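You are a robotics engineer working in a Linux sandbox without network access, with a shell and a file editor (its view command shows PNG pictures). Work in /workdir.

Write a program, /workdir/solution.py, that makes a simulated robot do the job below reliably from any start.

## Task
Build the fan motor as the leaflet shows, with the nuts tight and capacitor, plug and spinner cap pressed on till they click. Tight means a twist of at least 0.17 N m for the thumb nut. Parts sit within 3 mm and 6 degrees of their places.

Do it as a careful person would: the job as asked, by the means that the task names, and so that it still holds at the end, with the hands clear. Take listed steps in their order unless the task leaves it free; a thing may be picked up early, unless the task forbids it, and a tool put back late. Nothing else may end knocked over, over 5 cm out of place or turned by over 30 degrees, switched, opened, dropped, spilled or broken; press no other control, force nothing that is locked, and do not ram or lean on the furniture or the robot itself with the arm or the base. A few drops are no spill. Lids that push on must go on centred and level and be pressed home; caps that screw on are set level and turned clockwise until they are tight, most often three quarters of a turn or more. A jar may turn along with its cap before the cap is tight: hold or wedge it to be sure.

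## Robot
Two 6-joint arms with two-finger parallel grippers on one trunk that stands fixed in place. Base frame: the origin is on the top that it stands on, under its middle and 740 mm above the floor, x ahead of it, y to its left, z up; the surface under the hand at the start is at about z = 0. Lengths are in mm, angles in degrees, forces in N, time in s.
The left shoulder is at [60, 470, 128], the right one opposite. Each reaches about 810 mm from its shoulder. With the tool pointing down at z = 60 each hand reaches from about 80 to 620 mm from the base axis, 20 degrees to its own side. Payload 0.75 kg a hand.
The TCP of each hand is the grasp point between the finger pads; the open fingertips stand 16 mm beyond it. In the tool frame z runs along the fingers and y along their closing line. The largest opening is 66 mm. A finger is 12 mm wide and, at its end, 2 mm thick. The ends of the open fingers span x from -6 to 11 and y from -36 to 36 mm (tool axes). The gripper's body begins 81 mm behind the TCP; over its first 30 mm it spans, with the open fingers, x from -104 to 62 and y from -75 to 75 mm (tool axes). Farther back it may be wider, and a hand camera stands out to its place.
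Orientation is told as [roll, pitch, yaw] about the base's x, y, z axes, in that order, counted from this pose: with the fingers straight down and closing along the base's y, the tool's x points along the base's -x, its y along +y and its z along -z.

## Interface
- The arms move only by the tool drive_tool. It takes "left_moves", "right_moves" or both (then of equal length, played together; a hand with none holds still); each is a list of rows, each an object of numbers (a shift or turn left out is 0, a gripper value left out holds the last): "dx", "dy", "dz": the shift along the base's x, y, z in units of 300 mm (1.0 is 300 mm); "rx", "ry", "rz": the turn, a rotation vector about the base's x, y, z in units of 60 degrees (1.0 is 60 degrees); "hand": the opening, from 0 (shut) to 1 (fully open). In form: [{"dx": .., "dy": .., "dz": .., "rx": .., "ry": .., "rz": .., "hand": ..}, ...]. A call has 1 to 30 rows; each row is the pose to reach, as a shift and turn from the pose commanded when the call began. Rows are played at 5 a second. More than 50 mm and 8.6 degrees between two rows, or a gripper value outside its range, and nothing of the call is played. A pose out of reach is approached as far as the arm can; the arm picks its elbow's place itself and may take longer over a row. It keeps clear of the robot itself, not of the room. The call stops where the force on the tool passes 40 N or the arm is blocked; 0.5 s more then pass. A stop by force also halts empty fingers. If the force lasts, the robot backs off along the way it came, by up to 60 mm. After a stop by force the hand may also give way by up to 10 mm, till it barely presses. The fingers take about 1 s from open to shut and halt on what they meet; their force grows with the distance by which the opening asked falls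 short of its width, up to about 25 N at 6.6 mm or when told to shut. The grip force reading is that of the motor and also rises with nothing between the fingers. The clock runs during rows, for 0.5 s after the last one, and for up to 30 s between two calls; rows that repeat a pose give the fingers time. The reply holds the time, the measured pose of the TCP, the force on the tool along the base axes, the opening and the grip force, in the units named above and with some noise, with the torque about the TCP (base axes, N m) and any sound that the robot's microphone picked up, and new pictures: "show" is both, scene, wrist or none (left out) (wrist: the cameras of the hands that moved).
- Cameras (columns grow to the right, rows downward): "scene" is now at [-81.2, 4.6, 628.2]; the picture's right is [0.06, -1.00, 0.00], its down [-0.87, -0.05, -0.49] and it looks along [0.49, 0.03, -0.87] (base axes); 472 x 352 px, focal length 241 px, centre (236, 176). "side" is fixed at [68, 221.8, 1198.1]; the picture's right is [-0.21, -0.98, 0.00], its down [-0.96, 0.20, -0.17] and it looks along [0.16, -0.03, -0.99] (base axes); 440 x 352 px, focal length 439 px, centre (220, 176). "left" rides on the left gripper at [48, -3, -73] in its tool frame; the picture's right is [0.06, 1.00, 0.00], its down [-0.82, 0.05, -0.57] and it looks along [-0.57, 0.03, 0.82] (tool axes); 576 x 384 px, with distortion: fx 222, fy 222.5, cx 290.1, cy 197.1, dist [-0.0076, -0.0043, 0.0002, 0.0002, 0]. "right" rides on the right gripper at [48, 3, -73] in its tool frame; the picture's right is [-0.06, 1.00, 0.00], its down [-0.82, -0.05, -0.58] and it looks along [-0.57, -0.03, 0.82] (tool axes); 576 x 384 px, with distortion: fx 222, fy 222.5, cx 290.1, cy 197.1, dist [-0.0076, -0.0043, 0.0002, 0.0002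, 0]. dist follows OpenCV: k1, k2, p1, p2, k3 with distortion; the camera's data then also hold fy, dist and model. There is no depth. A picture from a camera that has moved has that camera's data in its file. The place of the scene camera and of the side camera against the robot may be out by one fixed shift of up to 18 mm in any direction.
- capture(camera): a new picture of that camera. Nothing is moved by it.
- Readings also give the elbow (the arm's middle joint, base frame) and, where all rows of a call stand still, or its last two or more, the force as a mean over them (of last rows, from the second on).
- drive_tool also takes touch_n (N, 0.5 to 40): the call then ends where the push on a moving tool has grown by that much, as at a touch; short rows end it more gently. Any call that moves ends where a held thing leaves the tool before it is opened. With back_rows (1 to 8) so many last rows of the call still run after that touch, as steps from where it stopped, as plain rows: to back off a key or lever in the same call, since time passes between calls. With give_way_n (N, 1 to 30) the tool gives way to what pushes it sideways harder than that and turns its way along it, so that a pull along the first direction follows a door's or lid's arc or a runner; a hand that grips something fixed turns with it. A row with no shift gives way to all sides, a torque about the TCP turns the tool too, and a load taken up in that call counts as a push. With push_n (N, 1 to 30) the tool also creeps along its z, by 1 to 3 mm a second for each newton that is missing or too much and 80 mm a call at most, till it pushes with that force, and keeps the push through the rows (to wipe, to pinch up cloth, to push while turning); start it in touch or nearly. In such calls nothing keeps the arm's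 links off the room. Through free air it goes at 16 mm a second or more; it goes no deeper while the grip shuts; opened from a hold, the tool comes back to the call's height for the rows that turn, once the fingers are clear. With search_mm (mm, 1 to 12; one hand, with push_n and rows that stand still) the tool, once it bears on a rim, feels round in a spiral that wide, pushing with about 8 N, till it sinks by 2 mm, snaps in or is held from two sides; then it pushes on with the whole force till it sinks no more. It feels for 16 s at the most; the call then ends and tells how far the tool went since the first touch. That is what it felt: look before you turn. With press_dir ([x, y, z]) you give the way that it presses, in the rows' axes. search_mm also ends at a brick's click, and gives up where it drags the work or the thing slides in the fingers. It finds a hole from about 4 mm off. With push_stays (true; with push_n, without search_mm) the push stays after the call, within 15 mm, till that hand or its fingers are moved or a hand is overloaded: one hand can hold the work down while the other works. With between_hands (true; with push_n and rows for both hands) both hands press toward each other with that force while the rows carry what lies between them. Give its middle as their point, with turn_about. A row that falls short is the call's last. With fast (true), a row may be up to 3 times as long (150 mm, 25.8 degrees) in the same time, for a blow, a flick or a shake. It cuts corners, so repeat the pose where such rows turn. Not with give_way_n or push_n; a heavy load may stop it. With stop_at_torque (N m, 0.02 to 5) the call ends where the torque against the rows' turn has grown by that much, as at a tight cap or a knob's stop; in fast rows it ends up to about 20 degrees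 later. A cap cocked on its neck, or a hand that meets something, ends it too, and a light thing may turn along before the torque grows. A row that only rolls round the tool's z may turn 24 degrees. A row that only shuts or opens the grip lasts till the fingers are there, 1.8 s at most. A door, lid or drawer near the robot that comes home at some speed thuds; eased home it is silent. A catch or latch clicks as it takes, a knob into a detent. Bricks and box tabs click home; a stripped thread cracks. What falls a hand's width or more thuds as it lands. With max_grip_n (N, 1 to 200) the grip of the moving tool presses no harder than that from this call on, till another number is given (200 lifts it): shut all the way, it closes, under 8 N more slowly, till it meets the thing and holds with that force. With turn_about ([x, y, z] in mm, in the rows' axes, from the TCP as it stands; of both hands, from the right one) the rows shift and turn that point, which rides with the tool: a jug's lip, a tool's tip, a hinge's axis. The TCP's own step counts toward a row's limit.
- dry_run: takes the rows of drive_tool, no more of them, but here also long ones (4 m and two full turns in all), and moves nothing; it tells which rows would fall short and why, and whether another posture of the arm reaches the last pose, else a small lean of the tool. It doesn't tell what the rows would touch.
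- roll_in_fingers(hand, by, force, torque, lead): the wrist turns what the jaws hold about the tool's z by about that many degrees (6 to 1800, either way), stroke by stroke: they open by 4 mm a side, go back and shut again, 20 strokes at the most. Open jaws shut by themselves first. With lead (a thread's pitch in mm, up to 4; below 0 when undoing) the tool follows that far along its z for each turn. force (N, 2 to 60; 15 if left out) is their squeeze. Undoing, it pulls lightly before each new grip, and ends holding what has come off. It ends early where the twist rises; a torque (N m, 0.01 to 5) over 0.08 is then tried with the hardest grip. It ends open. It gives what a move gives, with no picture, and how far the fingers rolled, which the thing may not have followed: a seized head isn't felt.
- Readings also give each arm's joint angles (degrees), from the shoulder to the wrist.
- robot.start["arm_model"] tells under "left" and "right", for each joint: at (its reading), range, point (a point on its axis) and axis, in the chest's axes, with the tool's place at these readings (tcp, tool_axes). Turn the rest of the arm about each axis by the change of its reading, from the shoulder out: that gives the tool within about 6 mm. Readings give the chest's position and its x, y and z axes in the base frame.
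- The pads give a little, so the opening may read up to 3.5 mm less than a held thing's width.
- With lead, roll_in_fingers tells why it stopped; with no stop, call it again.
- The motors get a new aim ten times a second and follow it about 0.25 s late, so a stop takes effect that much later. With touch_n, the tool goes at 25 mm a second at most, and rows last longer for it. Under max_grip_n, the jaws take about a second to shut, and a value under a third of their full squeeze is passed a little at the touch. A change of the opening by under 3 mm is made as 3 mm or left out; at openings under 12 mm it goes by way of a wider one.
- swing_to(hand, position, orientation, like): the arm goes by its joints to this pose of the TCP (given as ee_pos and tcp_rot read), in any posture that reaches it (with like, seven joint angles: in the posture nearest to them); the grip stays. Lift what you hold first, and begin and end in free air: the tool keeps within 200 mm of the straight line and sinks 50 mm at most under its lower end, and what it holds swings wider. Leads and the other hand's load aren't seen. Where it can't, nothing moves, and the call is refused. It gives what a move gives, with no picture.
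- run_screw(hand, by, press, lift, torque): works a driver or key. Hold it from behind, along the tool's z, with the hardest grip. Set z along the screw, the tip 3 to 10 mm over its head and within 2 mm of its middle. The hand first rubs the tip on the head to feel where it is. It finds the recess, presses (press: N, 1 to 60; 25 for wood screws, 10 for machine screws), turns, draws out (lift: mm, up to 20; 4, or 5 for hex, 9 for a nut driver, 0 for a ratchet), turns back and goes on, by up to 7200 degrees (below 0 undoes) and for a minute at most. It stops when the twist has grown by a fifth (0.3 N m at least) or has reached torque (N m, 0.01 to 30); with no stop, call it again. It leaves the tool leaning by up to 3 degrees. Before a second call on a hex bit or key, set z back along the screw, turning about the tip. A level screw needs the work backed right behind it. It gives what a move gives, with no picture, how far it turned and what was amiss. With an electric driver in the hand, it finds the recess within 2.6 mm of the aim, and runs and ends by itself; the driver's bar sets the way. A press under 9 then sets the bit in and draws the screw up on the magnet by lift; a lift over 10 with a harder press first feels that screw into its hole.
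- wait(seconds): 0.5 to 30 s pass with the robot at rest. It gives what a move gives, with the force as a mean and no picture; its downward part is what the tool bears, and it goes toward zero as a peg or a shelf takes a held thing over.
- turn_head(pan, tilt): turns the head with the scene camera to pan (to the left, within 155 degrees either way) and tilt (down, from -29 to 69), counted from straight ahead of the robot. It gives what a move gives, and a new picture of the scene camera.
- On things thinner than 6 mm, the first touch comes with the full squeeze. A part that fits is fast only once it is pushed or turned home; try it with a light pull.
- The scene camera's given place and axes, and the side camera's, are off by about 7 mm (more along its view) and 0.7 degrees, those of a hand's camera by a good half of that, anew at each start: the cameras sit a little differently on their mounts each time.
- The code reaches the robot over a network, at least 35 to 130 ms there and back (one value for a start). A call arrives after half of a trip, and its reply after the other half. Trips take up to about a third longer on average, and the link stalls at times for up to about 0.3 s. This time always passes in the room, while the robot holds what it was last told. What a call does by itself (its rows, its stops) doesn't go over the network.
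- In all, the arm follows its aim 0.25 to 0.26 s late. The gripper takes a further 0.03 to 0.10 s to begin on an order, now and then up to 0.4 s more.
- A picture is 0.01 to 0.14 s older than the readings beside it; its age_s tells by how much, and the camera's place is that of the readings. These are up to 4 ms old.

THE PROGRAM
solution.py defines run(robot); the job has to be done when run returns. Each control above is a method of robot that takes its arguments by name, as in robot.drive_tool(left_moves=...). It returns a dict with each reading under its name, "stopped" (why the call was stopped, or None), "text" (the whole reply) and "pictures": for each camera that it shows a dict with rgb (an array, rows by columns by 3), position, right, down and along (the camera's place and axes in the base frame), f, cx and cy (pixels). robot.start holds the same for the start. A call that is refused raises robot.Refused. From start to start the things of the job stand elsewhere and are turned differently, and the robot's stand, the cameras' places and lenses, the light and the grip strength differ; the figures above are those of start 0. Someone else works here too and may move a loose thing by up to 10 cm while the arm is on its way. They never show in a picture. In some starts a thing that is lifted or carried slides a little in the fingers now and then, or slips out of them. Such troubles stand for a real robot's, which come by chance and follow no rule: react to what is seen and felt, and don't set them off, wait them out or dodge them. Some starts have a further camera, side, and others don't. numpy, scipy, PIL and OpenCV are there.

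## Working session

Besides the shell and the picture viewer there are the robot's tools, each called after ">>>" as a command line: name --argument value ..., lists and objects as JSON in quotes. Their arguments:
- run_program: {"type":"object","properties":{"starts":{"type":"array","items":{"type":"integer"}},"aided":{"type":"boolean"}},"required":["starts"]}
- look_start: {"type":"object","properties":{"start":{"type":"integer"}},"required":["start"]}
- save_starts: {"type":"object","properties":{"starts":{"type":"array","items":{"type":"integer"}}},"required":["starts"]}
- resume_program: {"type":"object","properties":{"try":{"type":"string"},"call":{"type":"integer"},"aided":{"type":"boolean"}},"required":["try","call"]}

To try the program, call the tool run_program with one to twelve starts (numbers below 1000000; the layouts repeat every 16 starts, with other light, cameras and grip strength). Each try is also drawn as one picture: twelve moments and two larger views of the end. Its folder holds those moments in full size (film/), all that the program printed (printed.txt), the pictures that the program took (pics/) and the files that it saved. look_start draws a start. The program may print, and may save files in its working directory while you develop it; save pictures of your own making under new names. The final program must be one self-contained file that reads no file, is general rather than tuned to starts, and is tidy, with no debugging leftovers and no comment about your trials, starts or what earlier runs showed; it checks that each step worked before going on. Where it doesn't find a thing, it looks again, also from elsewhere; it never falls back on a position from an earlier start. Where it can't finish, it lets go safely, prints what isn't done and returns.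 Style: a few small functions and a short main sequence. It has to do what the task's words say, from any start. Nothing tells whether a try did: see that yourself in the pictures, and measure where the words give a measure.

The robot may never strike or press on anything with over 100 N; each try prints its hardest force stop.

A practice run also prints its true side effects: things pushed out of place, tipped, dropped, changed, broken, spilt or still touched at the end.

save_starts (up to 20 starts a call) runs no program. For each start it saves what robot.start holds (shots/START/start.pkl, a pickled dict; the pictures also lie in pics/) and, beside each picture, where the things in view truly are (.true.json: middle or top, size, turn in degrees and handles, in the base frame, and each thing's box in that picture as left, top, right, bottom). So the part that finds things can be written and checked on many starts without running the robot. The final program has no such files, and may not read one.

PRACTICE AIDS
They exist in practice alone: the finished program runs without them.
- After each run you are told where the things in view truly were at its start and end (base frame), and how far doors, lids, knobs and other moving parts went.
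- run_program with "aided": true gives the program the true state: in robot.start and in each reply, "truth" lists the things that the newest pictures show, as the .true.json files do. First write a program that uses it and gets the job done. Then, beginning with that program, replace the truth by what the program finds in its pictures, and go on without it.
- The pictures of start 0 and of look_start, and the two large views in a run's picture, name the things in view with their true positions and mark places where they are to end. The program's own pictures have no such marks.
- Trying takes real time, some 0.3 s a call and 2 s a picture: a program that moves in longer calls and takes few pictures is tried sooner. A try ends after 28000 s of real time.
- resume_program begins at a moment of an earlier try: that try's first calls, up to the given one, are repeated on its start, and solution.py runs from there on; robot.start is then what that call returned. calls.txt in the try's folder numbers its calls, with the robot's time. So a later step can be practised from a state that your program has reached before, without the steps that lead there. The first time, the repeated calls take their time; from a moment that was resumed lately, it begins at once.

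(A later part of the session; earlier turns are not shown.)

```bash
cd /workdir; cat src/c_models.py src/e_view.py
```

```text
# ---------------------------------------------------------------- the things, upright and with their foot at the origin

QUARTERS = [turn(Z, angle) for angle in (0, 90, 180, 270)]
STUD = 41.72
LOOP = np.array([shift(z=28) @ turn(Y, -angle) @ shift(6.8) for angle in range(0, 181, 30)])


def polygon(apothem, sides, count, phase=0.0):
    """A regular polygon as so many points, evenly spread in angle."""
    a = 2 * np.pi * np.arange(count) / count
    off_middle = (a - np.radians(phase) + np.pi / sides) % (2 * np.pi / sides) - np.pi / sides
    return np.c_[np.cos(a), np.sin(a)] * (apothem / np.cos(off_middle))[:, None]


def frame(x, y, rim, z0, z1, paint):
    """A rectangular wall around a hollow of these half widths."""
    return wall(rectangle(-x, x, -y, y), rectangle(-x - rim, x + rim, -y - rim, y + rim), z0, z1, paint)


def base_model():
    outer, inner = polygon(50.9, 12, 48, 15), polygon(39.9, 8, 48)
    loops = ((0 * outer, 17.6), (outer, 17.6), (outer, 40.1), (inner, 40.1), (inner, 24.1), (0 * inner, 24.1))
    stud = tube(0, 8.5, 10, 40.3, 'grey', 16) + tube(0, 2.9, 40.3, 108, 'steel', 12)
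    bolt = prism(polygon(4.2, 6, 6, 30), 10, 13, 'steel')
    return (box(-75, 75, -80, 80, 0, 10, 'plate') + loft([np.c_[o, np.full(48, z)] for o, z in loops], 'grey')
            + tube(15.6, 17.8, 24.1, 28.1, 'grey') + placed(placed(stud, shift(STUD, STUD)), *QUARTERS)
            + placed(frame(12.3, 6.3, 2.8, 24.1, 33.1, 'white'), shift(y=85)) + box(-18, 18, 50, 98, 19, 24.1, 'grey')
            + placed(frame(19.5, 8.6, 2.1, 24.1, 32.6, 'black'), shift(y=-85)) + box(-21.8, 21.8, -98, -50, 19, 24.1, 'grey')
            + placed(bolt, *[shift(x, y) for x in (-66.2, 66.2) for y in (-71.1, 71.1)]))


def board_model():
    pockets = placed(frame(15, 7.5, 3.7, 12, 19.6, 'wood'), *[shift(91, 106.3 - 55.5 * n) for n in range(4)])
    return (box(-117, 117, -135.2, 135.2, 0, 12, 'wood') + placed(tube(5.6, 15.8, 12, 21.5, 'wood'), shift(21.3, -105.6))
            + pockets + placed(frame(20, 8.7, 3.7, 12, 19.6, 'wood'), shift(90, -112.8)))


def leaflet_model():
    """A sheet that leans back by 30 degrees on its stand, with its lower edge along y."""
    return loft([np.c_[rectangle(max(z - 12, 0) * 0.577, 170, -218, 218), np.full(4, z)]
                 for z in np.arange(0, 290, 12)] + [np.tile([170, 0, 288], (4, 1))], 'white')


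def yoke_model():
    eighth = [(47, 0), (47, 7.4), (40, 4.4), (40, 10.5), (40, 16.57), (36.1, 20.47), (32.19, 24.38)]
    quarter = np.array(eighth + [(28.28, 28.28)] + [(y, x) for x, y in eighth[:0:-1]])
    inner = np.concatenate([quarter @ q[:2, :2].T for q in QUARTERS])
    lug = placed(tube(3.35, 8.2, 0, 26, 'iron', 20), shift(STUD, STUD))
    return wall(inner, polygon(52, 1000, len(inner)), 0, 26, 'iron') + placed(lug, *QUARTERS)


def pole_model(paint):
    """The dovetail points along x."""
    a = np.radians(np.linspace(-33.2, 33.2, 7))
    back, face = (np.c_[np.cos(a) * r - 32.6, np.sin(a) * r] for r in (25.9, 22.5))
    outer, inner = ([(x, 0), (x, top), (-x, top), (-x, 0)] for x, top in ((6.6, 51), (5.4, 49.8)))
    return (placed(strip(outer, inner, -13.8, 13.8, paint), turn(X, 90)) + box(-5.4, 5.4, -12, 12, 2.2, 47.8, 'copper')
            + prism(np.array([(6.6, -4.1), (13.9, -6.7), (13.9, 6.7), (6.6, 4.1)]), 11.4, 37.5, 'iron')
            + strip(back, face, 11.4, 37.5, 'iron'))


def rotor_model():
    body = [(4.9, 13.2), (20.8, 13.2), (20.8, 16), (20.8, 42), (19.8, 42), (19.8, 45), (4.9, 45)]
    shaft = [(4.9, 92.6), (4, 92.6), (4, 141), (3.7, 141.6), (3, 142), (0, 142)]
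    return lathe([(0, 0), (4.9, 0), *body, *shaft], ['steel'] * 4 + ['iron'] * 2 + ['grey'] * 2 + ['steel'] * 6)


def bearing_model():
    profile = [(5.1, 0), (8, 0), (12.35, 0), (14.8, 0), (14.8, 9), (12.35, 9), (8, 9), (5.4, 9), (5.1, 0)]
    return lathe(profile, ['steel', 'black', 'steel', 'steel'] * 2, 32)


def shield_model():
    hub = lathe([(7.8, 30.9), (15.4, 30.9), (15.4, 22.3), (19.9, 22.3), (19.9, 39), (7.8, 39), (7.8, 30.9)], 'grey', 32)
    arm = box(19.4, 51.7, -4.7, 4.7, 25.6, 30.7, 'grey') + placed(tube(3.35, 7.8, 0, 31.1, 'grey', 20), shift(59))
    return hub + tube(47.9, 52.2, 25.3, 30.6, 'grey', 48) + placed(placed(arm, turn(Z, 45)), *QUARTERS)


def nut_model():
    return lathe([(3.2, 0), (6, 0), (6, 4.5), (11.5, 4.5), (11.5, 14.6), (3.2, 14.6), (3.2, 0)], 'brass')


def capacitor_model():
    label = box(-15.4, 15.4, 7.7, 7.8, 20.5, 26.5, 'steel')
    return box(-18.8, 18.8, -7.7, 7.7, 0.15, 29.85, 'black') + placed(label, QUARTERS[0], QUARTERS[2])


def impeller_model():
    half = np.array([(19.3, 10.4, 7.6), (42.5, 30.9, 8.7), (67.5, 44, 8.1), (81.5, 40.2, 6.7), (100.2, 15.2, 2.4)])
    edge = np.r_[half * [1, -1, -1], half[::-1]] + 13 * Z
    spine = edge * [0.99, 0, 0] + 13 * Z
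    blade = loft([spine - Z, edge - Z, edge + Z, spine + Z], 'blue')
    return tube(4.2, 21, 0, 26, 'blue', 32) + placed(blade, *[turn(Z, a) for a in (0, 120, 240)])


def cap_model():
    return lathe([(0, 12), (4, 12), (4, 0), (13, 0), (13, 12), (11.7, 18), (6.2, 23), (0, 23)], 'white')


def finger_corners(gap):
    """The corners of the convex pieces that make up both fingers, in the tool's axes."""
    sections = ((16, -1.6, 8.1, 0, 1.8), (-30, -18.2, 21, 4.6, 18.4), (-55, -27, 28, 7, 27),
                (-48, -20, 24, 6, 42), (-70, -28, 31, 7, 42))
    loops = [np.c_[rectangle(*section[1:]) + (0, gap / 2), np.full(4, section[0])] for section in sections]
    return [np.concatenate(piece) * [1, side, 1] for piece in (loops[:3], loops[3:]) for side in (1, -1)]


FINGER = Solid([skin for corners in finger_corners(0)[::2] for skin in loft(corners.reshape(-1, 4, 3)[::-1], 'black')], 50)


class Kind(Solid):
    """A kind of thing. It looks the same after so many turns about its axis, and some kinds upside down as well;
    its twins are the other half turns, which it may be mistaken for. It can rest with each of the given directions
    pointing down. A mass is given, in kg, where it matters. Limp skins show, but bear nothing."""

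    def __init__(self, name, skins, turns=1, flips=False, rests=(-Z,), spacing=1.5, mass=0.0, limp=()):
        super().__init__([*skins, *limp], spacing)
        firm = Solid(skins, spacing) if limp else self
        self.name, self.round, self.mass, self.corners, self.middle = name, turns == ROUND, mass, firm.corners, firm.middle
        over = shift(*self.middle * Z) @ turn(X, 180) @ shift(*-self.middle * Z)
        self.alike = np.array([turn(Z, 360 * n / turns) @ p for p in (np.eye(4), over)[:1 + flips] for n in range(turns)])
        self.twins = [p for p in (turn(Z, 180), over, over @ turn(Z, 180)) if not any(np.allclose(p, same) for same in self.alike)]
        self.downs, self.rests = np.array(rests), [onto(down, -Z) for down in rests]
        self.hull = np.r_[self.corners[ConvexHull(self.corners).vertices], firm.points[evenly(np.ones(len(firm.points)), 40)]]


ROUND = 24
BASE = Kind('base', base_model(), spacing=3)
BOARD = Kind('board', board_model(), spacing=3)
LEAFLET = Kind('leaflet', leaflet_model(), spacing=50)
BEARING = Kind('bearing', bearing_model(), ROUND, True, (-Z, X))
YOKE = Kind('stator yoke', yoke_model(), 4, True, spacing=2, mass=0.55)
RED_POLE = Kind('red pole', pole_model('red'), rests=(-Z, Z, X, -X, Y, -Y))
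YELLOW_POLE = Kind('yellow pole', pole_model('yellow'), rests=(-Z, Z, X, -X, Y, -Y))
ROTOR = Kind('rotor', rotor_model(), ROUND, rests=(-Z, X), spacing=2, mass=0.45)
SPACER = Kind('spacer', tube(5.2, 9, 0, 14, 'brass'), ROUND, True, (-Z, X))
SHIELD = Kind('end shield', shield_model(), 4, rests=(-Z, Z), spacing=2)
NUT = Kind('thumb nut', nut_model(), ROUND, rests=(-Z, Z, X))
PLUG = Kind('plug', box(-11.85, 11.85, -5.75, 5.75, 0.15, 27.85, 'white'), 2, rests=(-Z, Z, X, Y),
            limp=loft(apply(LOOP, ring(1.2, 0, 12)), 'blue'))
CAPACITOR = Kind('capacitor', capacitor_model(), 2, rests=(-Z, Z, X, Y))
COLLAR = Kind('drive collar', tube(4.3, 10.9, 0, 10, 'black'), ROUND, True, (-Z, X))
IMPELLER = Kind('impeller', impeller_model(), 3, True, spacing=3)
CAP = Kind('spinner cap', cap_model(), ROUND, rests=(-Z, Z, X))


# ---------------------------------------------------------------- pictures

PAINT_MEANS, PAINT_SPREADS = np.split(np.array(list(COLOURS.values()), np.float32), 2, axis=1)
TO_COLOUR = np.array([[1 / 3, -0.56, 0.83], [1 / 3, -0.27, -1.39], [1 / 3, 0.83, 0.56]], np.float32)


def likeness(colours, paints):
    """From 0 to 1, how well colours agree with paints."""
    off = (colours - PAINT_MEANS[paints]) / PAINT_SPREADS[paints]
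    return (1 + np.einsum('...i,...i', off, off) / 9) ** -4


def paint_density(colours):
    """How likely each paint is to show these colours, with the paints along the first axis."""
    paints = np.arange(len(PAINT)).reshape((-1,) + (1,) * (colours.ndim - 1))
    return likeness(colours, paints) / PAINT_SPREADS.prod(axis=1)[paints]


def lens(focal, x, y, fy=None):
    return np.array([(focal, 0, x), (0, fy or focal, y), (0, 0, 1.0)])


class View:
    """A hand camera's picture, with the camera's pose and the part of the picture that the hand leaves free."""

    def __init__(self, arm, picture):
        self.arm, self.read, self.gap = arm, arm.joints - arm.offsets, arm.gap
        self.lens = lens(picture['f'], picture['cx'], picture['cy'], picture.get('fy'))
        rgb = np.ascontiguousarray(picture['rgb'])
        self.image = cv2.GaussianBlur(cv2.undistort(rgb, self.lens, np.float64(picture.get('dist', [0] * 5))), (0, 0), 0.5)
        self.place()
        self.table = self.table_colour(arm.white)

    def place(self):
        self.tool = self.arm.chain(self.read + self.arm.offsets)[0]
        self.at = self.tool @ self.arm.mount
        self.free = np.ones(self.image.shape[:2], np.uint8)
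        for finger in finger_corners(self.gap):
            pixels = np.rint(self.project(apply(self.tool, finger))).astype(np.int32)
            cv2.fillConvexPoly(self.free, cv2.convexHull(pixels), 0)
        self.free = cv2.erode(self.free, np.ones((7, 7), np.uint8), borderValue=0)

    @property
    def hand(self):
        """The fingers and what they hold, as pairs of solid and pose."""
        fingers = [(FINGER, self.tool @ np.diag([1, side, 1, 1]) @ shift(y=self.gap / 2)) for side in (1, -1)]
        return fingers + [(self.arm.load.kind, self.tool @ self.arm.load.at)] if self.arm.load else fingers

    def without(self, things):
        """The free part of the picture, less what shows things higher than the board."""
        mask = self.free.copy()
        for solid, at in things:
            triangles = solid.facing(at, self.at[:3, 3])
            triangles = triangles[(triangles[..., 2].max(axis=1) > 12.5) | (solid not in (BASE, BOARD))]
            for corners in np.rint(self.project(triangles).clip(-3000, 3000)).astype(np.int32):
                cv2.fillConvexPoly(mask, corners, 0)
        return cv2.erode(mask, None)

    def table_colour(self, white):
        """The commonest colour at the table's level is the table's; a hue known before narrows the choice."""
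        below = self.at[:3, 3] * [1, 1, 0] + np.mgrid[-200:200:5, -200:200:5, :1].reshape(3, -1).T
        below = below[self.shows(below) & (below[:, 0] > 50) & (below[:, 0] < 500)]
        colours = np.log(self.sample(self.project(np.r_[below, [self.at[:3, 3]]])[None])[0] + np.float32(10)) @ TO_COLOUR
        near = np.abs(colours[:, 1] + 0.375) < 0.275 if white is None else np.linalg.norm(colours[:, 1:] - white[1:], axis=1) < 0.08
        return np.float32(np.median(colours[near] if near.sum() > 50 else colours if white is None else [white], axis=0))

    def colours(self, rgb):
        return np.log(rgb + np.float32(10)) @ TO_COLOUR - self.table

    def blueness(self, points):
        return np.mean(self.colours(self.sample(self.project(points)[None])) @ [0, 1, -1])

    def project(self, points):
        pixels = apply(inverse(self.at), points) @ self.lens.T
        return pixels[..., :2] / np.maximum(pixels[..., 2:], 1e-3)

    def sample(self, pixels, image=None):
        """The picture, or a map of the same size, at pixels given as rows by columns by 2."""
        pixels = pixels.clip(-9, 9999).astype(np.float32)
        return cv2.remap(self.image if image is None else image, pixels, None, cv2.INTER_LINEAR)

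    def shows(self, points):
        return self.sample(self.project(points)[None], self.free)[0] > 0 if len(points) else np.zeros(0, bool)

    def outline(self, solid, at, others=(), masked=True):
        index, paints = solid.outline(at, self.at, others)
        points = apply(at, solid.points[index])
        seen = self.shows(points) if masked else np.all(np.abs(self.project(points) / self.lens[:2, 2] - 1) < 0.93, axis=1)
        return index[seen], paints[seen]

    def contrast(self, solid, at):
        """Above 0 where the picture is lighter at a solid's light paints than at its dark ones."""
        eye = self.at[:3, 3]
        areas = np.sum(solid.areas * unit(apply(inverse(at), eye) - solid.triangles[:, 0]), axis=1).clip(0)
        points, which = solid.scatter(areas / (np.bincount(solid.paints, areas)[solid.paints] + 20), 400)
        points = apply(at, points)
        seen = self.shows(points) & ~hidden(points, solid.facing(at, eye), self.at)
        expected = PAINT_MEANS[solid.paints[which], 0]
        lightness = self.colours(self.sample(self.project(points)[None])[0])[:, 0]
        return np.sum((expected - np.sum(expected * seen) / max(seen.sum(), 1)) * lightness * seen) / (seen.sum() + 3)

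    def lines(self, points, tangents):
        """Where pieces of edge lie in the picture, the direction to their left, and their length."""
        pixels = self.project(points)
        along = self.project(points + tangents) - pixels
        return pixels, unit(along)[:, ::-1] * [1, -1], np.linalg.norm(along, axis=1)

    def match(self, pixels, normals, paints, spread):
        """How far to its left each piece of edge is found in the picture, and from 0 to 1 how surely."""
        taps = np.arange(-np.ceil(2.5 * spread) - 2, np.ceil(2.5 * spread) + 2.1, 0.5, dtype=np.float32)
        across = pixels[:, None] + taps[:, None] * normals[:, None]
        beside = 0.8 * normals[:, None, ::-1] * [1, -1]
        profile = (self.sample(across + beside).astype(np.float32) + self.sample(across - beside)) / 2
        slope = profile[:, 5:-1] - profile[:, 1:-5]
        slope = np.sqrt(np.einsum('...i,...i', slope, slope) / 12)
        before, here, after = slope[:, :-2], slope[:, 1:-1], slope[:, 2:]
        row, tap = np.nonzero((here > before) & (here >= after))
        before, here, after = before[row, tap], here[row, tap], after[row, tap]
        offset = taps[tap + 4] + 0.25 * (before - after) / (before - 2 * here + after)
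        weight = here ** 2 / (here ** 2 + 16) * np.exp(-0.5 * (offset / spread) ** 2)
        for paint, side in ((paints[row, 0], tap + 7), (paints[row, 1], tap + 1)):
            weight *= np.where(paint < 0, 1, 0.4 + 0.6 * np.sqrt(likeness(self.colours(profile[row, side]), paint)))
        best, order = np.zeros((2, len(pixels))), weight.argsort()
        best[:, row[order]] = offset[order], weight[order]
        return best

    def equations(self, solid, at, outline, spread):
        """The normal equations for the step that nudges a solid onto its edges, and the length of edge that was
        found and that was sought."""
        index, paints = outline
        if not len(index):
            return np.zeros((6, 6)), np.zeros(6), np.zeros(2)
        points = apply(at, solid.points[index])
        pixels, normals, length = self.lines(points, solid.tangents[index] @ at[:3, :3].T)
        offset, weight = self.match(pixels, normals, paints, spread)
        local = apply(inverse(self.at), points)
        pull = normals * self.lens[0, 0] / local[:, 2:]
        pull = np.c_[pull, -np.sum(pull * local[:, :2], axis=1) / local[:, 2]] @ self.at[:3, :3].T
        slopes = np.c_[pull, np.cross(points - at[:3, 3], pull)]
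        weighted = slopes.T * weight * length.clip(0, 3) / (3 * spread ** 2)
        return weighted @ slopes, weighted @ offset, np.array([weight @ length, length.sum()])


Fit = collections.namedtuple('Fit', 'at information share length')


def fit(solid, views, expected, prior, others=(), spreads=(2.5, 2, 1.5, 1.2, 1, 0.8, 0.8), start=None, masked=True):
    """Fits a solid to its edges. Gives its pose as the last view has it (the views' places disagree a little),
    what the pictures tell of that, the share of its edges that was found, and their length in pixels."""
    spring = stiffness(0.8, 0.3) * (1 if len(views) > 1 else 1e6)
    at = expected if start is None else start
    own = [at] * len(views)
    for number, spread in enumerate(spreads):
        if number % 4 == 0:
            outlines = [view.outline(solid, place, others, masked) for view, place in zip(views, own)]
        terms = [view.equations(solid, place, outline, spread) for view, place, outline in zip(views, own, outlines)]
        gives = [np.linalg.inv(matrix + spring) for matrix, _, _ in terms]
        pulls = [vector + matrix @ difference(place, at) for (matrix, vector, _), place in zip(terms, own)]
        information = sum(spring @ give @ matrix for give, (matrix, _, _) in zip(gives, terms))
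        pull = sum(spring @ give @ pull for give, pull in zip(gives, pulls)) + prior @ difference(expected, at)
        step = np.linalg.solve(information + prior, pull)
        own = [nudged(at, give @ (pull + spring @ step)) for give, pull in zip(gives, pulls)]
        at = nudged(at, step)
    found, sought = sum(lengths for _, _, lengths in terms)
    return Fit(own[-1], information, found / (sought + 1e-9), sought)


class Patch:
    """A view turned toward a spot and scaled to a thing's radius, as maps of how much each pixel speaks for an edge
    in each of 8 directions and for each paint. Known things in front of the spot leave it blank."""
    SIZE = 100

    def __init__(self, view, spot, radius, known=()):
        camera, size = aimed(view.at[:3, 3], spot), self.SIZE
        distance = np.linalg.norm(spot - camera[:3, 3])
        self.pixel = (radius + 5) / 34
        own = lens(distance / self.pixel, size / 2 - 0.5, size / 2 - 0.5)
        self.view, self.eye, self.projection = view, camera[:3, 3], own @ inverse(camera)[:3]
        warp = own @ camera[:3, :3].T @ view.at[:3, :3] @ np.linalg.inv(view.lens)
        rgb = cv2.warpPerspective(view.image, lens(2, 0.5, 0.5) @ warp, (2 * size, 2 * size))
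        rgb = cv2.resize(np.float32(rgb), (size, size), interpolation=cv2.INTER_AREA)
        behind, covered = self.scenery(camera, own, distance, radius, known)
        self.free = cv2.erode(cv2.warpPerspective(view.free, warp, (size, size)) * ~covered, None, borderValue=0)
        density = paint_density(view.colours(rgb))
        expected = np.take_along_axis(density, behind[None], 0)[0] + 0.15 * density[:2].sum(0) + 0.1 * density.mean(0)
        paints = np.log((density + 2) / (expected + 2)).clip(-2, 2) / 2
        self.maps = np.float32(np.r_[self.edges(rgb, distance / view.lens[0, 0]), paints] * self.free).ravel()

    def scenery(self, camera, own, distance, radius, known):
        """The paint that known things show at each pixel, and where they stand in front of the spot."""
        grid = np.stack([*np.mgrid[0.5:self.SIZE:2, 0.5:self.SIZE:2][::-1], np.ones((self.SIZE // 2,) * 2)], -1)
        points = apply(camera, grid.reshape(-1, 3) @ np.linalg.inv(own).T * distance)
        fronts = [solid.front(at, self.eye) for solid, at in known]
        triangles = [apply(at, solid.triangles[front]) for (solid, at), front in zip(known, fronts)]
        paints = np.concatenate([solid.paints[front] for (solid, _), front in zip(known, fronts)] + [[0]])
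        ratio, which = cast(points, np.concatenate(triangles + [np.zeros((0, 3, 3))]), camera)
        maps = np.where(ratio > 0, paints[which], 0), ratio > distance / (distance - radius)
        return [m.reshape(grid.shape[:2]).repeat(2, 0).repeat(2, 1) for m in maps]

    def edges(self, rgb, source_pixel):
        gx, gy = (cv2.Sobel(rgb, -1, dx, 1 - dx) * max(source_pixel / self.pixel, 1) / 8 for dx in (1, 0))
        xx, xy, yy = (np.einsum('ijk,ijk->ij', a, b) / 3 for a, b in ((gx, gx), (gx, gy), (gy, gy)))
        maps = []
        for angle in np.arange(8) * np.pi / 8:
            c, s = np.float32([np.cos(angle), np.sin(angle)])
            across = (xx * s * s - 2 * xy * c * s + yy * c * c) / (xx + yy + 1e-3)
            maps.append(cv2.GaussianBlur(cv2.dilate(across ** 4 * (xx + yy) / (xx + yy + 30), None), (0, 0), 1) - 0.45)
        return maps

    def score(self, solid, poses):
        """How much speaks for a solid at each of a stack of poses: by its edges, by its paints; and how much might."""
        toward = np.einsum('nij,ni->nj', poses[:, :3, :3], self.eye - apply(poses, solid.middle))
        directions, which = np.unique((toward @ DIRECTIONS.T).argmax(axis=1), return_inverse=True)
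        points, paints, sizes = (np.array(column)[which] for column in zip(*map(solid.sketch, directions)))
        projection = np.float32(self.projection @ poses)
        local = projection[:, None, :, :3] @ np.swapaxes(points, 2, 3)
        spots = local[:, ::2] + projection[:, None, :, 3:]
        spots = spots[:, :, :2] / spots[:, :, 2:]
        along = local[:, 1, :2] - spots[:, 0] * local[:, 1, 2:]
        bins = np.rint(np.arctan2(along[:, 1], along[:, 0]) * (8 / np.pi)).astype(np.int32) % 8
        spots = (spots + 0.5).clip(0, self.SIZE - 1).astype(np.int32)
        cells = spots[:, :, 1] * self.SIZE + spots[:, :, 0]
        sizes = sizes / [self.pixel, 8 * self.pixel ** 2]
        found = self.maps[np.stack([bins, 8 + paints], axis=1) * self.SIZE ** 2 + cells].mean(axis=2) * sizes
        return np.c_[found, np.sum(self.free.ravel()[cells].mean(axis=2) * sizes, axis=1)]


def climb(solid, patches, poses, rounds, settle=lambda tried: tried):
    """Random search from a stack of poses. Each round keeps so many, tries so many shaken copies of each, and
    shakes by so many mm and degrees. Gives the poses that are left, the best first."""
    def rate(poses):
        return sum(patch.score(solid, poses)[:, :2].sum(axis=1) for patch in patches)
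    scores = rate(poses)
    for keep, copies, mm, degrees in rounds:
        kept = poses[np.argsort(-scores)[:keep]]
        steps = RANDOM.normal(size=(len(kept), copies, 6)) * np.r_[np.ones(3) * mm, np.radians(np.ones(3) * degrees)]
        steps[:, 0] = 0
        steps, parents = steps.reshape(-1, 6), kept.repeat(copies, axis=0)
        rotations = Rotation.from_rotvec(steps[:, 3:]).as_matrix() @ parents[:, :3, :3]
        tried = settle(pose(rotations, apply(parents, solid.middle) + steps[:, :3] - rotations @ solid.middle))
        scores = rate(tried).reshape(len(kept), copies)
        poses, scores = tried[np.arange(len(kept)) * copies + scores.argmax(axis=1)], scores.max(axis=1)
    return poses[np.argsort(-scores)]
```

```bash
cd /workdir; cat src/f_find.py src/g_calibrate.py; cat tools/devlog.py; cat tools/calls.py; cat tools/rv.py; cat tools/ed.py
```

```text
# ---------------------------------------------------------------- finding things

class Relief:
    """How high things stand over each spot of the table."""
    CELL, CORNER, SHAPE = 1.5, np.array([-150, -630]), np.array([600, 980])

    def __init__(self, things, heights=0):
        self.heights = np.zeros(self.SHAPE, np.float32)
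        triangles = [solid.facing(at, at[:3, 3] + 1e6 * Z) for solid, at in things]
        triangles = np.concatenate(triangles + [np.zeros((0, 3, 3))])
        corners = np.int32(((triangles[..., :2] - self.CORNER) / self.CELL - 0.5)[..., ::-1] * 16)
        tops = triangles[..., 2].max(axis=1)
        for index in tops.argsort():
            cv2.fillConvexPoly(self.heights, corners[index], tops[index], shift=4)
        self.heights, self.maps = np.maximum(self.heights, heights), {}

    def grown(self, margin):
        """The greatest height within a margin of each cell; the least one, for a margin below 0."""
        if margin not in self.maps:
            self.maps[margin] = (cv2.dilate if margin > 0 else cv2.erode)(self.heights, disc(abs(margin) / self.CELL))
        return self.maps[margin]

    def under(self, points, margin=0):
        return self.grown(margin)[self.cells(points)]

    def cells(self, points):
        return tuple(((points[..., n] - self.CORNER[n]) / self.CELL).astype(np.int32).clip(0, self.SHAPE[n] - 1) for n in (0, 1))

    def settle(self, kind, poses, free=0.0):
        """The poses, each raised or lowered till it lies within so many mm of resting."""
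        points = apply(poses, kind.hull)
        low, high = (np.max(self.under(points, margin) - points[..., 2], axis=-1) for margin in (-3, 3 if free else -3))
        return pose(poses[..., :3, :3], poses[..., :3, 3] + np.clip(0, low - free, high + free)[..., None] * Z)


def disc(radius):
    return cv2.getStructuringElement(cv2.MORPH_ELLIPSE, (2 * int(round(radius)) + 1,) * 2)


class Hints:
    """What the views agree on about a rectangle of the table, apart from the known things: where each paint is,
    and where anything at all stands."""
    LEVELS = (2, 12, 34)

    def __init__(self, views, known, low, high, step=3):
        self.step = step
        self.grid = np.stack(np.meshgrid(*map(np.arange, low, high, [step] * 2), 0, indexing='ij'), -1)[:, :, 0] * 1.0
        ground = Relief(known)
        floor = self.grid + ground.under(self.grid)[..., None].clip(0, 12) * Z
        usual = np.ones((len(PAINT),) + floor.shape[:2], np.float32)
        usual[:2], usual[PAINT['plate']] = 4, np.where(ground.under(self.grid, 3) == 10, 8, 0.3 if known else 4)
        masks = [view.without(known) for view in views]
        self.maps = np.array([self.agreement(views, masks, floor + level * Z, usual) for level in self.LEVELS])
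        self.occupied = np.uint8(np.sum(self.maps[0] * (usual <= 1), axis=0) > 0.3)
        self.clear(np.linalg.norm(self.grid, axis=2) < 68)

    def agreement(self, views, masks, points, usual):
        total, weights = np.zeros_like(usual), np.zeros_like(usual[0])
        for view, mask in zip(views, masks):
            pixels, rays = view.project(points), view.at[:3, 3] - points
            weight = view.sample(pixels, mask) * np.float32(rays[..., 2] * 250 / np.einsum('...i,...i', rays, rays)) ** 2
            seen = weight > 0.05
            density = paint_density(view.colours(view.sample(pixels)[seen])) * usual[:, seen]
            total[:, seen] += weight[seen] * np.sqrt(density / (density.sum(axis=0) + 2))
            weights[seen] += weight[seen]
        return (total / (weights + 0.05)) ** 2

    def clear(self, mask):
        self.maps[:, :, mask > 0], self.occupied[mask > 0] = 0, 0

    def forget(self, kind, at):
        self.clear(Relief([(kind, at)]).under(self.grid, 4.5))

    def blobs(self):
        """Where something stands that is more than a speck, where it is large, and the bulk of what is large."""
        some = cv2.morphologyEx(cv2.morphologyEx(self.occupied, cv2.MORPH_OPEN, disc(1)), cv2.MORPH_CLOSE, disc(2))
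        _, labels, stats, _ = cv2.connectedComponentsWithStats(some)
        some, large = (some * (stats[labels, cv2.CC_STAT_AREA] * self.step ** 2 > area) for area in (450, 4000))
        closed = cv2.morphologyEx(large, cv2.MORPH_CLOSE, disc(9 / self.step))
        return some, large, cv2.morphologyEx(closed, cv2.MORPH_OPEN, np.ones((60 // self.step | 1,) * 2))

    def leaflets(self):
        """The poses of the two leaflets, whose pale sheets hide the far side of the table."""
        pale = np.tensordot([(name in ('white', 'grey', 'steel')) - (name in ('table', 'wood')) for name in PAINT], self.maps[0], 1)
        grid, yaws, heat = np.mgrid[-80:81:self.step, -260:261:self.step, :1].T[0].swapaxes(0, 1), range(-6, 7, 2), []
        for yaw in yaws:
            behind, aside, _ = np.moveaxis(apply(turn(Z, -yaw), grid), -1, 0)
            kernel = np.where((behind > 0) & (np.abs(aside) < 212), 1.0 * (behind < 72), -0.5 * (np.abs(behind) < 32))
            heat.append(cv2.filter2D(pale, -1, kernel * self.step ** 2, borderType=cv2.BORDER_CONSTANT))
        heat = np.array(heat) * (np.abs(self.grid[..., 0] - 510) < 90)
        for _ in range(2):
            yaw, *cell = np.unravel_index(heat.argmax(), heat.shape)
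            DBG.append(heat.max())
            if heat.max() > 1500:
                yield shift(*self.grid[tuple(cell)] - 4 * X) @ turn(Z, yaws[yaw])
            heat *= np.abs(self.grid[..., 1] - self.grid[tuple(cell)][1]) > 420

    def heights(self):
        """A guess at the height of unknown things, as for a Relief."""
        some, large, _ = self.blobs()
        inward = cv2.distanceTransform(cv2.morphologyEx(large, cv2.MORPH_CLOSE, disc(5)), cv2.DIST_L2, 3) * self.step
        beside_arm = np.hypot(self.grid[..., 0], np.abs(self.grid[..., 1]) - 470) < 240
        heights = np.maximum(some * 40.0, (inward > 0) * (60 + 3 * inward).clip(0, np.where(beside_arm, 130, 280)))
        scale, corner = self.step / Relief.CELL, (self.grid[0, 0, :2] - Relief.CORNER) / Relief.CELL - 0.5
        return cv2.warpAffine(np.float32(heights), np.c_[scale * np.eye(2), corner[::-1]], tuple(Relief.SHAPE[::-1]),
                              flags=cv2.INTER_NEAREST)

    def spots(self, paints, inner, outer):
        """Places with these paints in a ring around them and little beside it, the likeliest first."""
        rim = max(12, (outer - inner) // 3)
        radius = self.step * np.hypot(*np.indices(disc((outer + rim) / self.step).shape) - round((outer + rim) / self.step))
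        band, beside = (inner <= radius) & (radius <= outer), (inner - rim < radius) & (radius < outer + rim)
        kernel = band / band.sum() - 0.6 * (beside & ~band) / (beside & ~band).sum()
        _, large, bulk = self.blobs()
        allowed = (1 - 0.5 * large * (outer < 30)) * (1 - cv2.dilate(bulk, disc(4)) * (outer < 30))
        while True:
            heat = self.maps[:, [PAINT[name] for name in paints]].sum(axis=1).max(axis=0)
            heat = cv2.filter2D(heat, -1, kernel, borderType=cv2.BORDER_REPLICATE) * allowed
            if heat.max() < 0.03:
                return
            spot = self.grid[np.unravel_index(heat.argmax(), heat.shape)]
            allowed[np.linalg.norm(self.grid - spot, axis=2) < outer + 6] = 0
            yield spot


def best_views(views, spot, radius, count):
    """The views that show a spot largest and freest, from differing directions; the best comes last."""
    around = spot + radius * 0.7 * DIRECTIONS[::7]
    rays = np.array([view.at[:3, 3] - spot for view in views])
    merit = np.array([view.shows(around).mean() for view in views]) ** 2 / np.linalg.norm(rays, axis=1)
    chosen, least = [], max(merit.max() / 5, 1e-4)
    while len(chosen) < count and merit.max() > least:
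        chosen.append(merit.argmax())
        merit *= (np.linalg.norm(unit(rays) - unit(rays[chosen[-1]]), axis=1) / 0.4).clip(0, 1)
    return [views[index] for index in chosen[::-1]]


class Part:
    """A thing that was found: its kind, its pose, how well it fits the pictures, and how much of them it explains."""

    def __init__(self, kind, at, quality=0.0, evidence=0.0):
        self.kind, self.at, self.quality, self.evidence = kind, at, quality, evidence

    @property
    def middle(self):
        return apply(self.at, self.kind.middle)

    def overlaps(self, other):
        return np.linalg.norm((self.middle - other.middle)[:2]) < 16

    @property
    def leans(self):
        return np.min((self.at @ self.kind.alike)[:, 2, :3] @ self.kind.downs.T) > -np.cos(np.radians(3))


def rated(kind, fitted, patches):
    """A fit as a part. The plug's blue loop counts extra, as nothing else tells its ends apart."""
    edges, paints, possible = sum(patch.score(kind, fitted.at[None])[0] for patch in patches)
    blue = np.mean([patch.view.blueness(apply(fitted.at, LOOP[1:-1, :3, 3])) for patch in patches])
    DBG.append((blue, kind.name, round(angle_between(fitted.at[:3, 2], Z)), fitted.share, edges / (possible + 100), paints / (possible + 100), possible))
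    share = fitted.share + np.clip(blue - 0.4, 0, 0.25) * (kind is PLUG)
    return Part(kind, fitted.at, share + (edges + paints) / (possible + 100), (edges + paints) * share)


Guess = collections.namedtuple('Guess', 'score kind at leaning odds')


def guessed(kind, rest, patches, spot, ground):
    """The pose near a spot in which a kind of thing best explains some patches, on one of its rests or, if none is
    given, leaning. Things seldom lean or stand on their heads."""
    leaning, size = rest is None, kind.radius
    count = (4000 if leaning else 900) // min(len(kind.alike), 3)
    yaws = Rotation.from_rotvec(RANDOM.uniform(0, 2 * np.pi, (count, 1)) * Z).as_matrix()
    rotations = Rotation.random(count, RANDOM).as_matrix() if leaning else yaws @ rest[:3, :3]
    middles = spot + RANDOM.normal(size=(count, 3)) * (size / 4 + 1) * [1, 1, 0]
    rounds = [(keep * (1 + 3 * leaning), copies, size * mm, degrees * np.array([leaning, leaning, 1])) for keep, copies, mm, degrees in
              ((12, 14, 0.1, 10), (5, 20, 0.06, 6), (2, 24, 0.035, 3.5), (1, 24, 0.02, 2))]
    at = climb(kind, patches, ground.settle(kind, pose(rotations, middles - rotations @ kind.middle)), rounds,
               lambda tried: ground.settle(kind, tried, 1.5))[0]
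    odds = (0.9 if leaning else 1) * (0.8 if (at @ kind.alike)[:, 2, 2].max() < -0.5 else 1)
    return Guess(odds * sum(patch.score(kind, at[None])[0, :2].sum() for patch in patches), kind, at, leaning, odds)


def recognise(kinds, views, spot, ground, known):
    """What the thing near a spot may be, among these kinds; the likeliest first."""
    def fitted(guess):
        expected, prior = ((guess.at, stiffness((4, 4, 1), 8)) if guess.leaning else
                           (ground.settle(guess.kind, guess.at), stiffness((4, 4, 0.3), (0.5, 0.5, 8))))
        part = rated(guess.kind, fit(guess.kind, views, expected, prior, known, (2, 1.5, 1.2, 1), guess.at), patches)
        return Part(part.kind, part.at, part.quality - 0.4 * (1 - guess.odds), part.evidence * guess.odds)

    radius = max(kind.radius for kind in kinds)
    centre = spot * [1, 1, 0] + (ground.under(spot, -3) + min(radius * 0.6, kinds[0].middle[2])) * Z
    views = best_views(views, centre, radius, 3)
    if not views:
        return []
    patches = [Patch(view, centre, radius + 4, known) for view in views]
    guesses = sorted((guessed(kind, rest, patches, spot, ground) for kind in kinds for rest in kind.rests), key=lambda guess: -guess.score)
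    parts = [fitted(guess) for guess in guesses[:4] if guess.score > 0.6 * guesses[0].score]
    best = max(parts, key=lambda part: part.evidence, default=None)
    if radius < 40 and best and (0.2 < best.quality < 0.7 or ground.under(best.middle, 24) - ground.under(best.middle, -24) > 2):
        leaning = [guessed(kind, None, patches, best.middle, ground) for kind in list(dict.fromkeys(guess.kind for guess in guesses))[:3]]
        parts += [fitted(guess) for guess in leaning if guess.score > 0.7 * guesses[0].score]
    return sorted(parts, key=lambda part: -part.evidence)


def track(kind, view, expected, prior, known, mm=5, degrees=6):
    """A thing that is expected within so many mm and degrees of a pose, as a view shows it."""
    patch = Patch(view, apply(expected, kind.middle), kind.radius + mm, known)
    rounds = [(1, 300, mm, degrees), (1, 160, mm / 2, degrees / 2), (1, 90, mm / 4, degrees / 4)]
    starts = expected, climb(kind, [patch], expected[None], rounds)[0]
    return max((rated(kind, fit(kind, [view], expected, prior, known, start=start), [patch]) for start in starts),
               key=lambda part: part.quality)


def find_in(view, kind, poses):
    """The fit of a large thing in a view whose own place is only roughly known, near one of these poses."""
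    patch = Patch(view, apply(poses[len(poses) // 2], kind.middle), 1.1 * kind.radius)
    at = climb(kind, [patch], poses, [(20, 20, 5, (2.5, 2.5, 4)), (6, 40, 3, 2), (3, 50, 1.5, 1)])[0]
    return fit(kind, [view], at, stiffness(10, 4), spreads=WIDE)


def find_fixed(kind, views, guesses, mm, degrees):
    """The pose of the base or the board, which stand flat. Each guess is a set of poses at one spot."""
    grid = np.linspace(-mm, mm, 13)
    shaken = np.array([shift(x, y) @ turn(Z, yaw) for x in grid for y in grid for yaw in np.linspace(-degrees, degrees, 11)])
    for poses in guesses:
        near = best_views(views, poses[0][:3, 3], kind.radius, 3)
        fits = [[find_in(view, kind, at @ shaken) for view in near] for at in poses]
        best = max(fits, key=lambda row: sum(f.share + view.contrast(kind, f.at) for f, view in zip(row, near)))
        DBG.append(np.round([np.mean([f.share + view.contrast(kind, f.at) for f, view in zip(row, near)]) for row in fits], 2))
        if near and np.mean([f.share for f in best]) > 0.27:
            at = np.median([f.at for f in best], axis=0)
            return shift(*at[:2, 3]) @ turn(Z, np.degrees(np.arctan2(at[1, 0], at[0, 0])))
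    raise Unfinished(f'the {kind.name} was not found')


WIDE = (5, 4, 3, 2.5, 2, 1.5, 1.2, 1, 0.8, 0.8)
DBG = []


# ---------------------------------------------------------------- calibration

class Calibration:
    """Finds the base and the board, and with them the offsets of the arms' joints and their cameras' true mounts."""
    PRIOR = np.r_[np.tile(np.r_[np.radians([1, 0.7, 0.7, 2, 2, 2]), 3, 3, 3, np.radians([0.3] * 3)], 2), 50, 50, 1, 50, 50, 1]

    def __init__(self, arms, views):
        self.arms, self.mounts = arms, [arm.mount for arm in arms]
        self.values, self.first, self.places, self.sightings = np.zeros(30), {}, {}, []
        own = [view for view in views if view.arm is arms[0]]
        spots = itertools.islice(Hints(own, [], (100, -50), (480, 420), 6).spots(('plate', 'grey'), 0, 85), 4)
        self.settle(BASE, find_fixed(BASE, own, [shift(*spot) @ QUARTERS for spot in spots], 35, 45), views)
        spots = itertools.islice(Hints(views, list(self.places.items()), (100, -400), (480, 420), 6).spots(('wood',), 0, 135), 3)
        beside = self.places[BASE] @ shift(y=-2 * BOARD.corners[:, 1].max())
        self.settle(BOARD, find_fixed(BOARD, views, [[beside]] + [shift(*spot) @ QUARTERS for spot in spots], 60, 30), views)

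    def settle(self, kind, at, views):
        self.first[kind] = self.places[kind] = at
        for arm in self.arms:
            self.sight(kind, [view for view in views if view.arm is arm])
        for view in views:
            view.place()

    def sight(self, kind, views):
        """Fits a fixed thing in each view that shows enough of it, the best view first."""
        def shown(view):
            return view.shows(apply(self.places[kind], kind.points)).mean()
        count = 0
        for view in sorted(views, key=lambda view: -shown(view) / np.linalg.norm((view.at - self.places[kind])[:3, 3])):
            view.place()
            at = self.places[kind]
            if shown(view) < 0.4:
                continue
            if count < 2:
                fitted = find_in(view, kind, np.array([shift(x, y) @ at for x in range(-30, 31, 6) for y in range(-30, 31, 6)]))
            else:
                fitted = fit(kind, [view], at, stiffness(10, 3), spreads=WIDE)
            if fitted.share > 0.3:
                count += 1
                self.add(view, kind, fitted)

    def add(self, view, kind, fitted):
        far = max(np.linalg.norm((view.at - fitted.at)[:3, 3]) / 300, 1) ** 2
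        spread = np.linalg.inv(fitted.information + stiffness(50, 20)) + np.linalg.inv(stiffness(0.4 * far, 0.15 * far))
        self.sightings.append((view.arm, view.read, kind, inverse(view.at) @ fitted.at, np.linalg.inv(spread)))
        for tolerance in (300, 20):
            self.adjust(tolerance)

    def adjust(self, tolerance):
        """One step toward the values that explain all sightings; those off by more than the tolerance count less."""
        matrix, vector = np.diag(self.PRIOR ** -2), -self.values / self.PRIOR ** 2
        for arm, read, kind, seen, weight in self.sightings:
            tool, points, axes = arm.chain(read + arm.offsets)
            camera, own, thing = tool @ arm.mount, 12 * self.arms.index(arm), 24 + 3 * (kind is BOARD)
            off, at, slopes = difference(self.places[kind], camera @ seen), (camera @ seen)[:3, 3], np.zeros((6, 30))
            slopes[:, own:own + 6], slopes[:3, own + 6:own + 9] = twist(points, axes, at), tool[:3, :3]
            slopes[:, own + 9:own + 12] = twist(camera[:3, 3], tool[:3, :3].T, at)
            slopes[[0, 1, 5], range(thing, thing + 3)] = -1
            weighted = slopes.T @ weight / (1 + off @ weight @ off / tolerance)
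            matrix, vector = matrix + weighted @ slopes, vector + weighted @ off
        self.values += np.linalg.solve(matrix, vector)
        for arm, mount, values in zip(self.arms, self.mounts, self.values[:24].reshape(2, 12)):
            arm.offsets, arm.mount = np.degrees(values[:6]), nudged(mount, values[6:])
            arm.note(arm.reply)
        for (kind, first), (x, y, yaw) in zip(self.first.items(), self.values[24:].reshape(2, 3)):
            self.places[kind] = nudged(first, np.array([x, y, 0, 0, 0, yaw]))


# ---- dev only
import pickle as _pickle, time as _time, traceback as _tb, glob as _glob, os as _os
cv2.setNumThreads(1)
class Logged:
    def __init__(s, robot):
        global _R
        _R = s; s.r = robot; s.start = robot.start; s.Refused = robot.Refused; s.f = open('log.pkl', 'wb'); s.n = 0; s.t = robot.start.get('time_s', 0); s.dump('start', {}, robot.start)
    def dump(s, name, kw, o):
        o = dict(o); o['pictures'] = {k: {a: b for a, b in v.items() if a != 'rgb'} for k, v in o.get('pictures', {}).items()}
        _pickle.dump((name, kw, o), s.f); s.f.flush()
    def __getattr__(s, name):
        def call(**kw):
            o = getattr(s.r, name)(**kw); s.n += 1; s.dump(name, kw, o); s.t = o.get('time_s', s.t); s.last = o
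            if o.get('stopped') and 'as much as was asked' not in o['stopped']: log('   STOP', o['stopped'][:170])
            return o
        return call
_LOG = open('dev.txt', 'w') if not globals().get('OFFLINE') else None
_R = None
def log(*a):
    print(*([f'[{_R.n} {_R.t:.0f}s]'] if _R else []), *a, file=_LOG, flush=True)
np.set_printoptions(precision=2, suppress=True, linewidth=220)
DEG = np.array([1, 1, 1, 57.2958, 57.2958, 57.2958])
def _kinds(): return {k.name: k for k in globals().values() if isinstance(k, Kind)}
def state_of(bench):
    parts = lambda L: [(p.kind.name, p.at, p.quality, p.evidence) for p in L]
    return dict(arms=[{k: v for k, v in vars(a).items() if k not in ('robot', 'reply', 'load')} for a in bench.arms], working=bench.working.side,
                fixed={k.name: v for k, v in bench.fixed.items()}, leaflets=parts(bench.leaflets), built=parts(bench.built), loose=parts(bench.loose), clutter=np.uint16(bench.clutter))
def checkpoint(bench, tag, **more):
    import zlib
    open(f'cp_{_R.n}_{tag}.z', 'wb').write(zlib.compress(_pickle.dumps(dict(state_of(bench), t=_R.t, **more))))
def restored(robot, needed, path):
    import zlib
    d = _pickle.loads(zlib.decompress(open(path, 'rb').read())); K = _kinds(); b = Bench.__new__(Bench); b.needed = collections.Counter(needed); b.arms = []
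    for v in d['arms']:
        a = Arm.__new__(Arm); vars(a).update(v); a.robot = robot; a.load = None; a.reply = dict(robot.start, pictures={}); b.arms.append(a)
    b.arms = tuple(b.arms); b.left, b.right = b.arms; b.working = b.left if d['working'] == 'left' else b.right
    b.bumps = 0; b.fixed = {K[k]: v for k, v in d['fixed'].items() if k in K}; b.leaflets, b.built, b.loose = ([Part(K[p[0]], *p[1:]) for p in d.get(k, [])] for k in ('leaflets', 'built', 'loose')); b.clutter = np.float32(d['clutter'])
    return b, d
_ND = [0]
def dump(view, items, tag, others=None):
    if _R is None: return
    _ND[0] += 1; s, a = items[0]; sc = 3 if s.radius < 40 else 2 if s.radius < 80 else 1.25
    im = cv2.resize(cv2.convertScaleAbs(view.image[..., ::-1], alpha=1.25), None, fx=sc, fy=sc, interpolation=cv2.INTER_CUBIC)
    idx = view.outline(s, a, view.hand[:2] if others is None else others, False)[0]; uv = (view.project(apply(a, s.points[idx])) + 0.5) * sc - 0.5
    for u, v in uv.clip(-99, 9999): cv2.circle(im, (int(u * 16), int(v * 16)), 7, (0, 255, 0), -1, cv2.LINE_AA, 4)
    c = np.median(uv, axis=0) if len(uv) else np.array([288, 192]) * sc
    im = np.ascontiguousarray(cv2.getRectSubPix(im, (400, 400), tuple(np.float64(c.round().clip(0, 2000) + .5)))[::-1, ::-1])
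    cv2.putText(im, f'{_R.n} {tag} {s.name}', (4, 16), 0, .55, (255, 255, 255), 2); cv2.imwrite(f'd_{_ND[0]:03d}_{tag}.jpg', im)
_FP = {0: [340.1, 102.3], 1: [340.1, 100.8], 2: [342.8, 91.7], 4: [330.0, 128.9], 5: [353.8, 350.1], 6: [337.8, 108.3], 7: [308.3, 173.9], 8: [312.6, 167.1], 9: [311.7, 168.6], 10: [344.0, 86.4], 11: [345.8, 78.7], 12: [345.6, 235.8], 13: [342.3, 94.2], 14: [396.1, 470.5], 15: [339.5, 245.5], 16: [342.1, 94.5], 17: [270.8, 104.9], 20: [322.2, 147.7], 21: [300.5, 291.8], 22: [329.9, 129.5], 24: [302.6, 183.9], 25: [306.1, 178.6], 26: [327.2, 137.7], 29: [340.7, 99.3], 30: [289.6, 22.1]}
def which(robot): return min(_FP, key=lambda s: np.linalg.norm(np.subtract(_FP[s], robot.start["left_ee_pos"][:2]))) % 16
def off_place(arm, place): return f"{difference(inverse(place) @ arm.tool @ arm.load.at, np.eye(4)) * DEG} push {arm.push}"
def off_truth(point):
    T = (getattr(_R, 'last', None) or {}).get('truth') or []
    T = T.get('things', []) if isinstance(T, dict) else T
    if not T: return ''
    t = min(T, key=lambda t: np.linalg.norm(np.subtract(t.get('centre', t.get('top')), point)))
    return f"TRUE {np.subtract(t.get('centre', t.get('top')), point).round(1)} tilt {t.get('tilt')}"
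SPOIL = [0]
def spoil(step):
    a = RANDOM.uniform(0, 6.28); log('   spoiled by', SPOIL[0] * np.array([np.cos(a), np.sin(a)])) if SPOIL[0] else None
    return shift(SPOIL[0] * np.cos(a), SPOIL[0] * np.sin(a))
# calls.py RUN START lo hi : readings per call
from rv import *
run,st,lo,hi=sys.argv[1:5]; R=Run(f'{run}_start{st}')
for n in range(int(lo),int(hi)+1):
    name,kw,o=R.L[n]; side='right' if 'right_moves' in kw else 'left'
    if side+'_ee_pos' not in o: print(n,name); continue
    rows=kw.get(side+'_moves',[]); l=rows[-1] if rows else {}
    print(n,side[0],len(rows),np.array([l.get(k,0) for k in('dx','dy','dz')]).__mul__(300).round(),np.array([l.get(k,0) for k in('rx','ry','rz')]).__mul__(60).round(),'h%.0f'%(66*l['hand']) if 'hand' in l else '',*[f'{k[:5]}={v}' for k,v in kw.items() if 'moves' not in k and k!='show'],'->',o[side+'_ee_pos'],np.round(o[side+'_tcp_rot']),'F',np.round(o[side+'_ft_force']),'T',o[side+'_wrist_torque'][2],'gap',o[side+'_finger_gap'],(o.get('stopped') or '').split(': ')[-1][:38],o.get('heard') or '', o[side+'_joint angles'] if len(sys.argv)>5 else '')
# replay of a full run: views at given calls with the calibration of a checkpoint
from logs import *
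import zlib,re
class Run:
    def __init__(s,run):
        s.run=run; s.L=loadlog(run); s.lines=open(f'/workdir/runs/{run}/dev.txt').read().split('\n')
        s.cps=sorted((int(f.split('/')[-1].split('_')[1]),f) for f in glob.glob(f'/workdir/runs/{run}/cp_*') if os.path.getsize(f))
    def bench(s,n):
        f=[f for m,f in s.cps if m<=n][-1]; return restored(Stub(s.L),[st.kind for st in STEPS],f)[0]
    def view(s,n,bench=None,side=None):
        b=bench or s.bench(n); o=s.L[n][2]; side=side or list(o['pictures'])[0]; a=b.left if side=='left' else b.right
        m=n
        while side+'_ee_pos' not in s.L[m][2]: m-=1
        a.note(s.L[m][2]); v=View(a,withrgb(o['pictures'][side])); v.n=n; v.bench=b; return v
    def truth(s,n,name):
        T=s.L[n][2].get('truth') or []; T=T.get('things',[]) if isinstance(T,dict) else T
        return [t for t in T if name in t.get('name',t.get('what',''))]
    def grep(s,pat): return [(int(l[1:].split()[0]),l) for l in s.lines if l.startswith('[') and re.search(pat,l)]
RUNS15=[f'015_start{s}' for s in (32,33,34,36,37,38,39,40,41,42,43,44)]
RUNS18=[f'018_start{s}' for s in (45,46,47,48,49,50,52,53,55,57,58,59)]
def sub(p,*pairs):
    p='/workdir/'+p; s=open(p).read()
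    for a,b in pairs:
        assert s.count(a)==1,(p,a,s.count(a)); s=s.replace(a,b)
    open(p,'w').write(s)
def cut(p,a,b,new):
    p='/workdir/'+p; s=open(p).read(); assert s.count(a)==1,(p,a,s.count(a)); i=s.index(a); j=s.index(b,i+1) if b else len(s)
    open(p,'w').write(s[:i]+new+s[j:])
```

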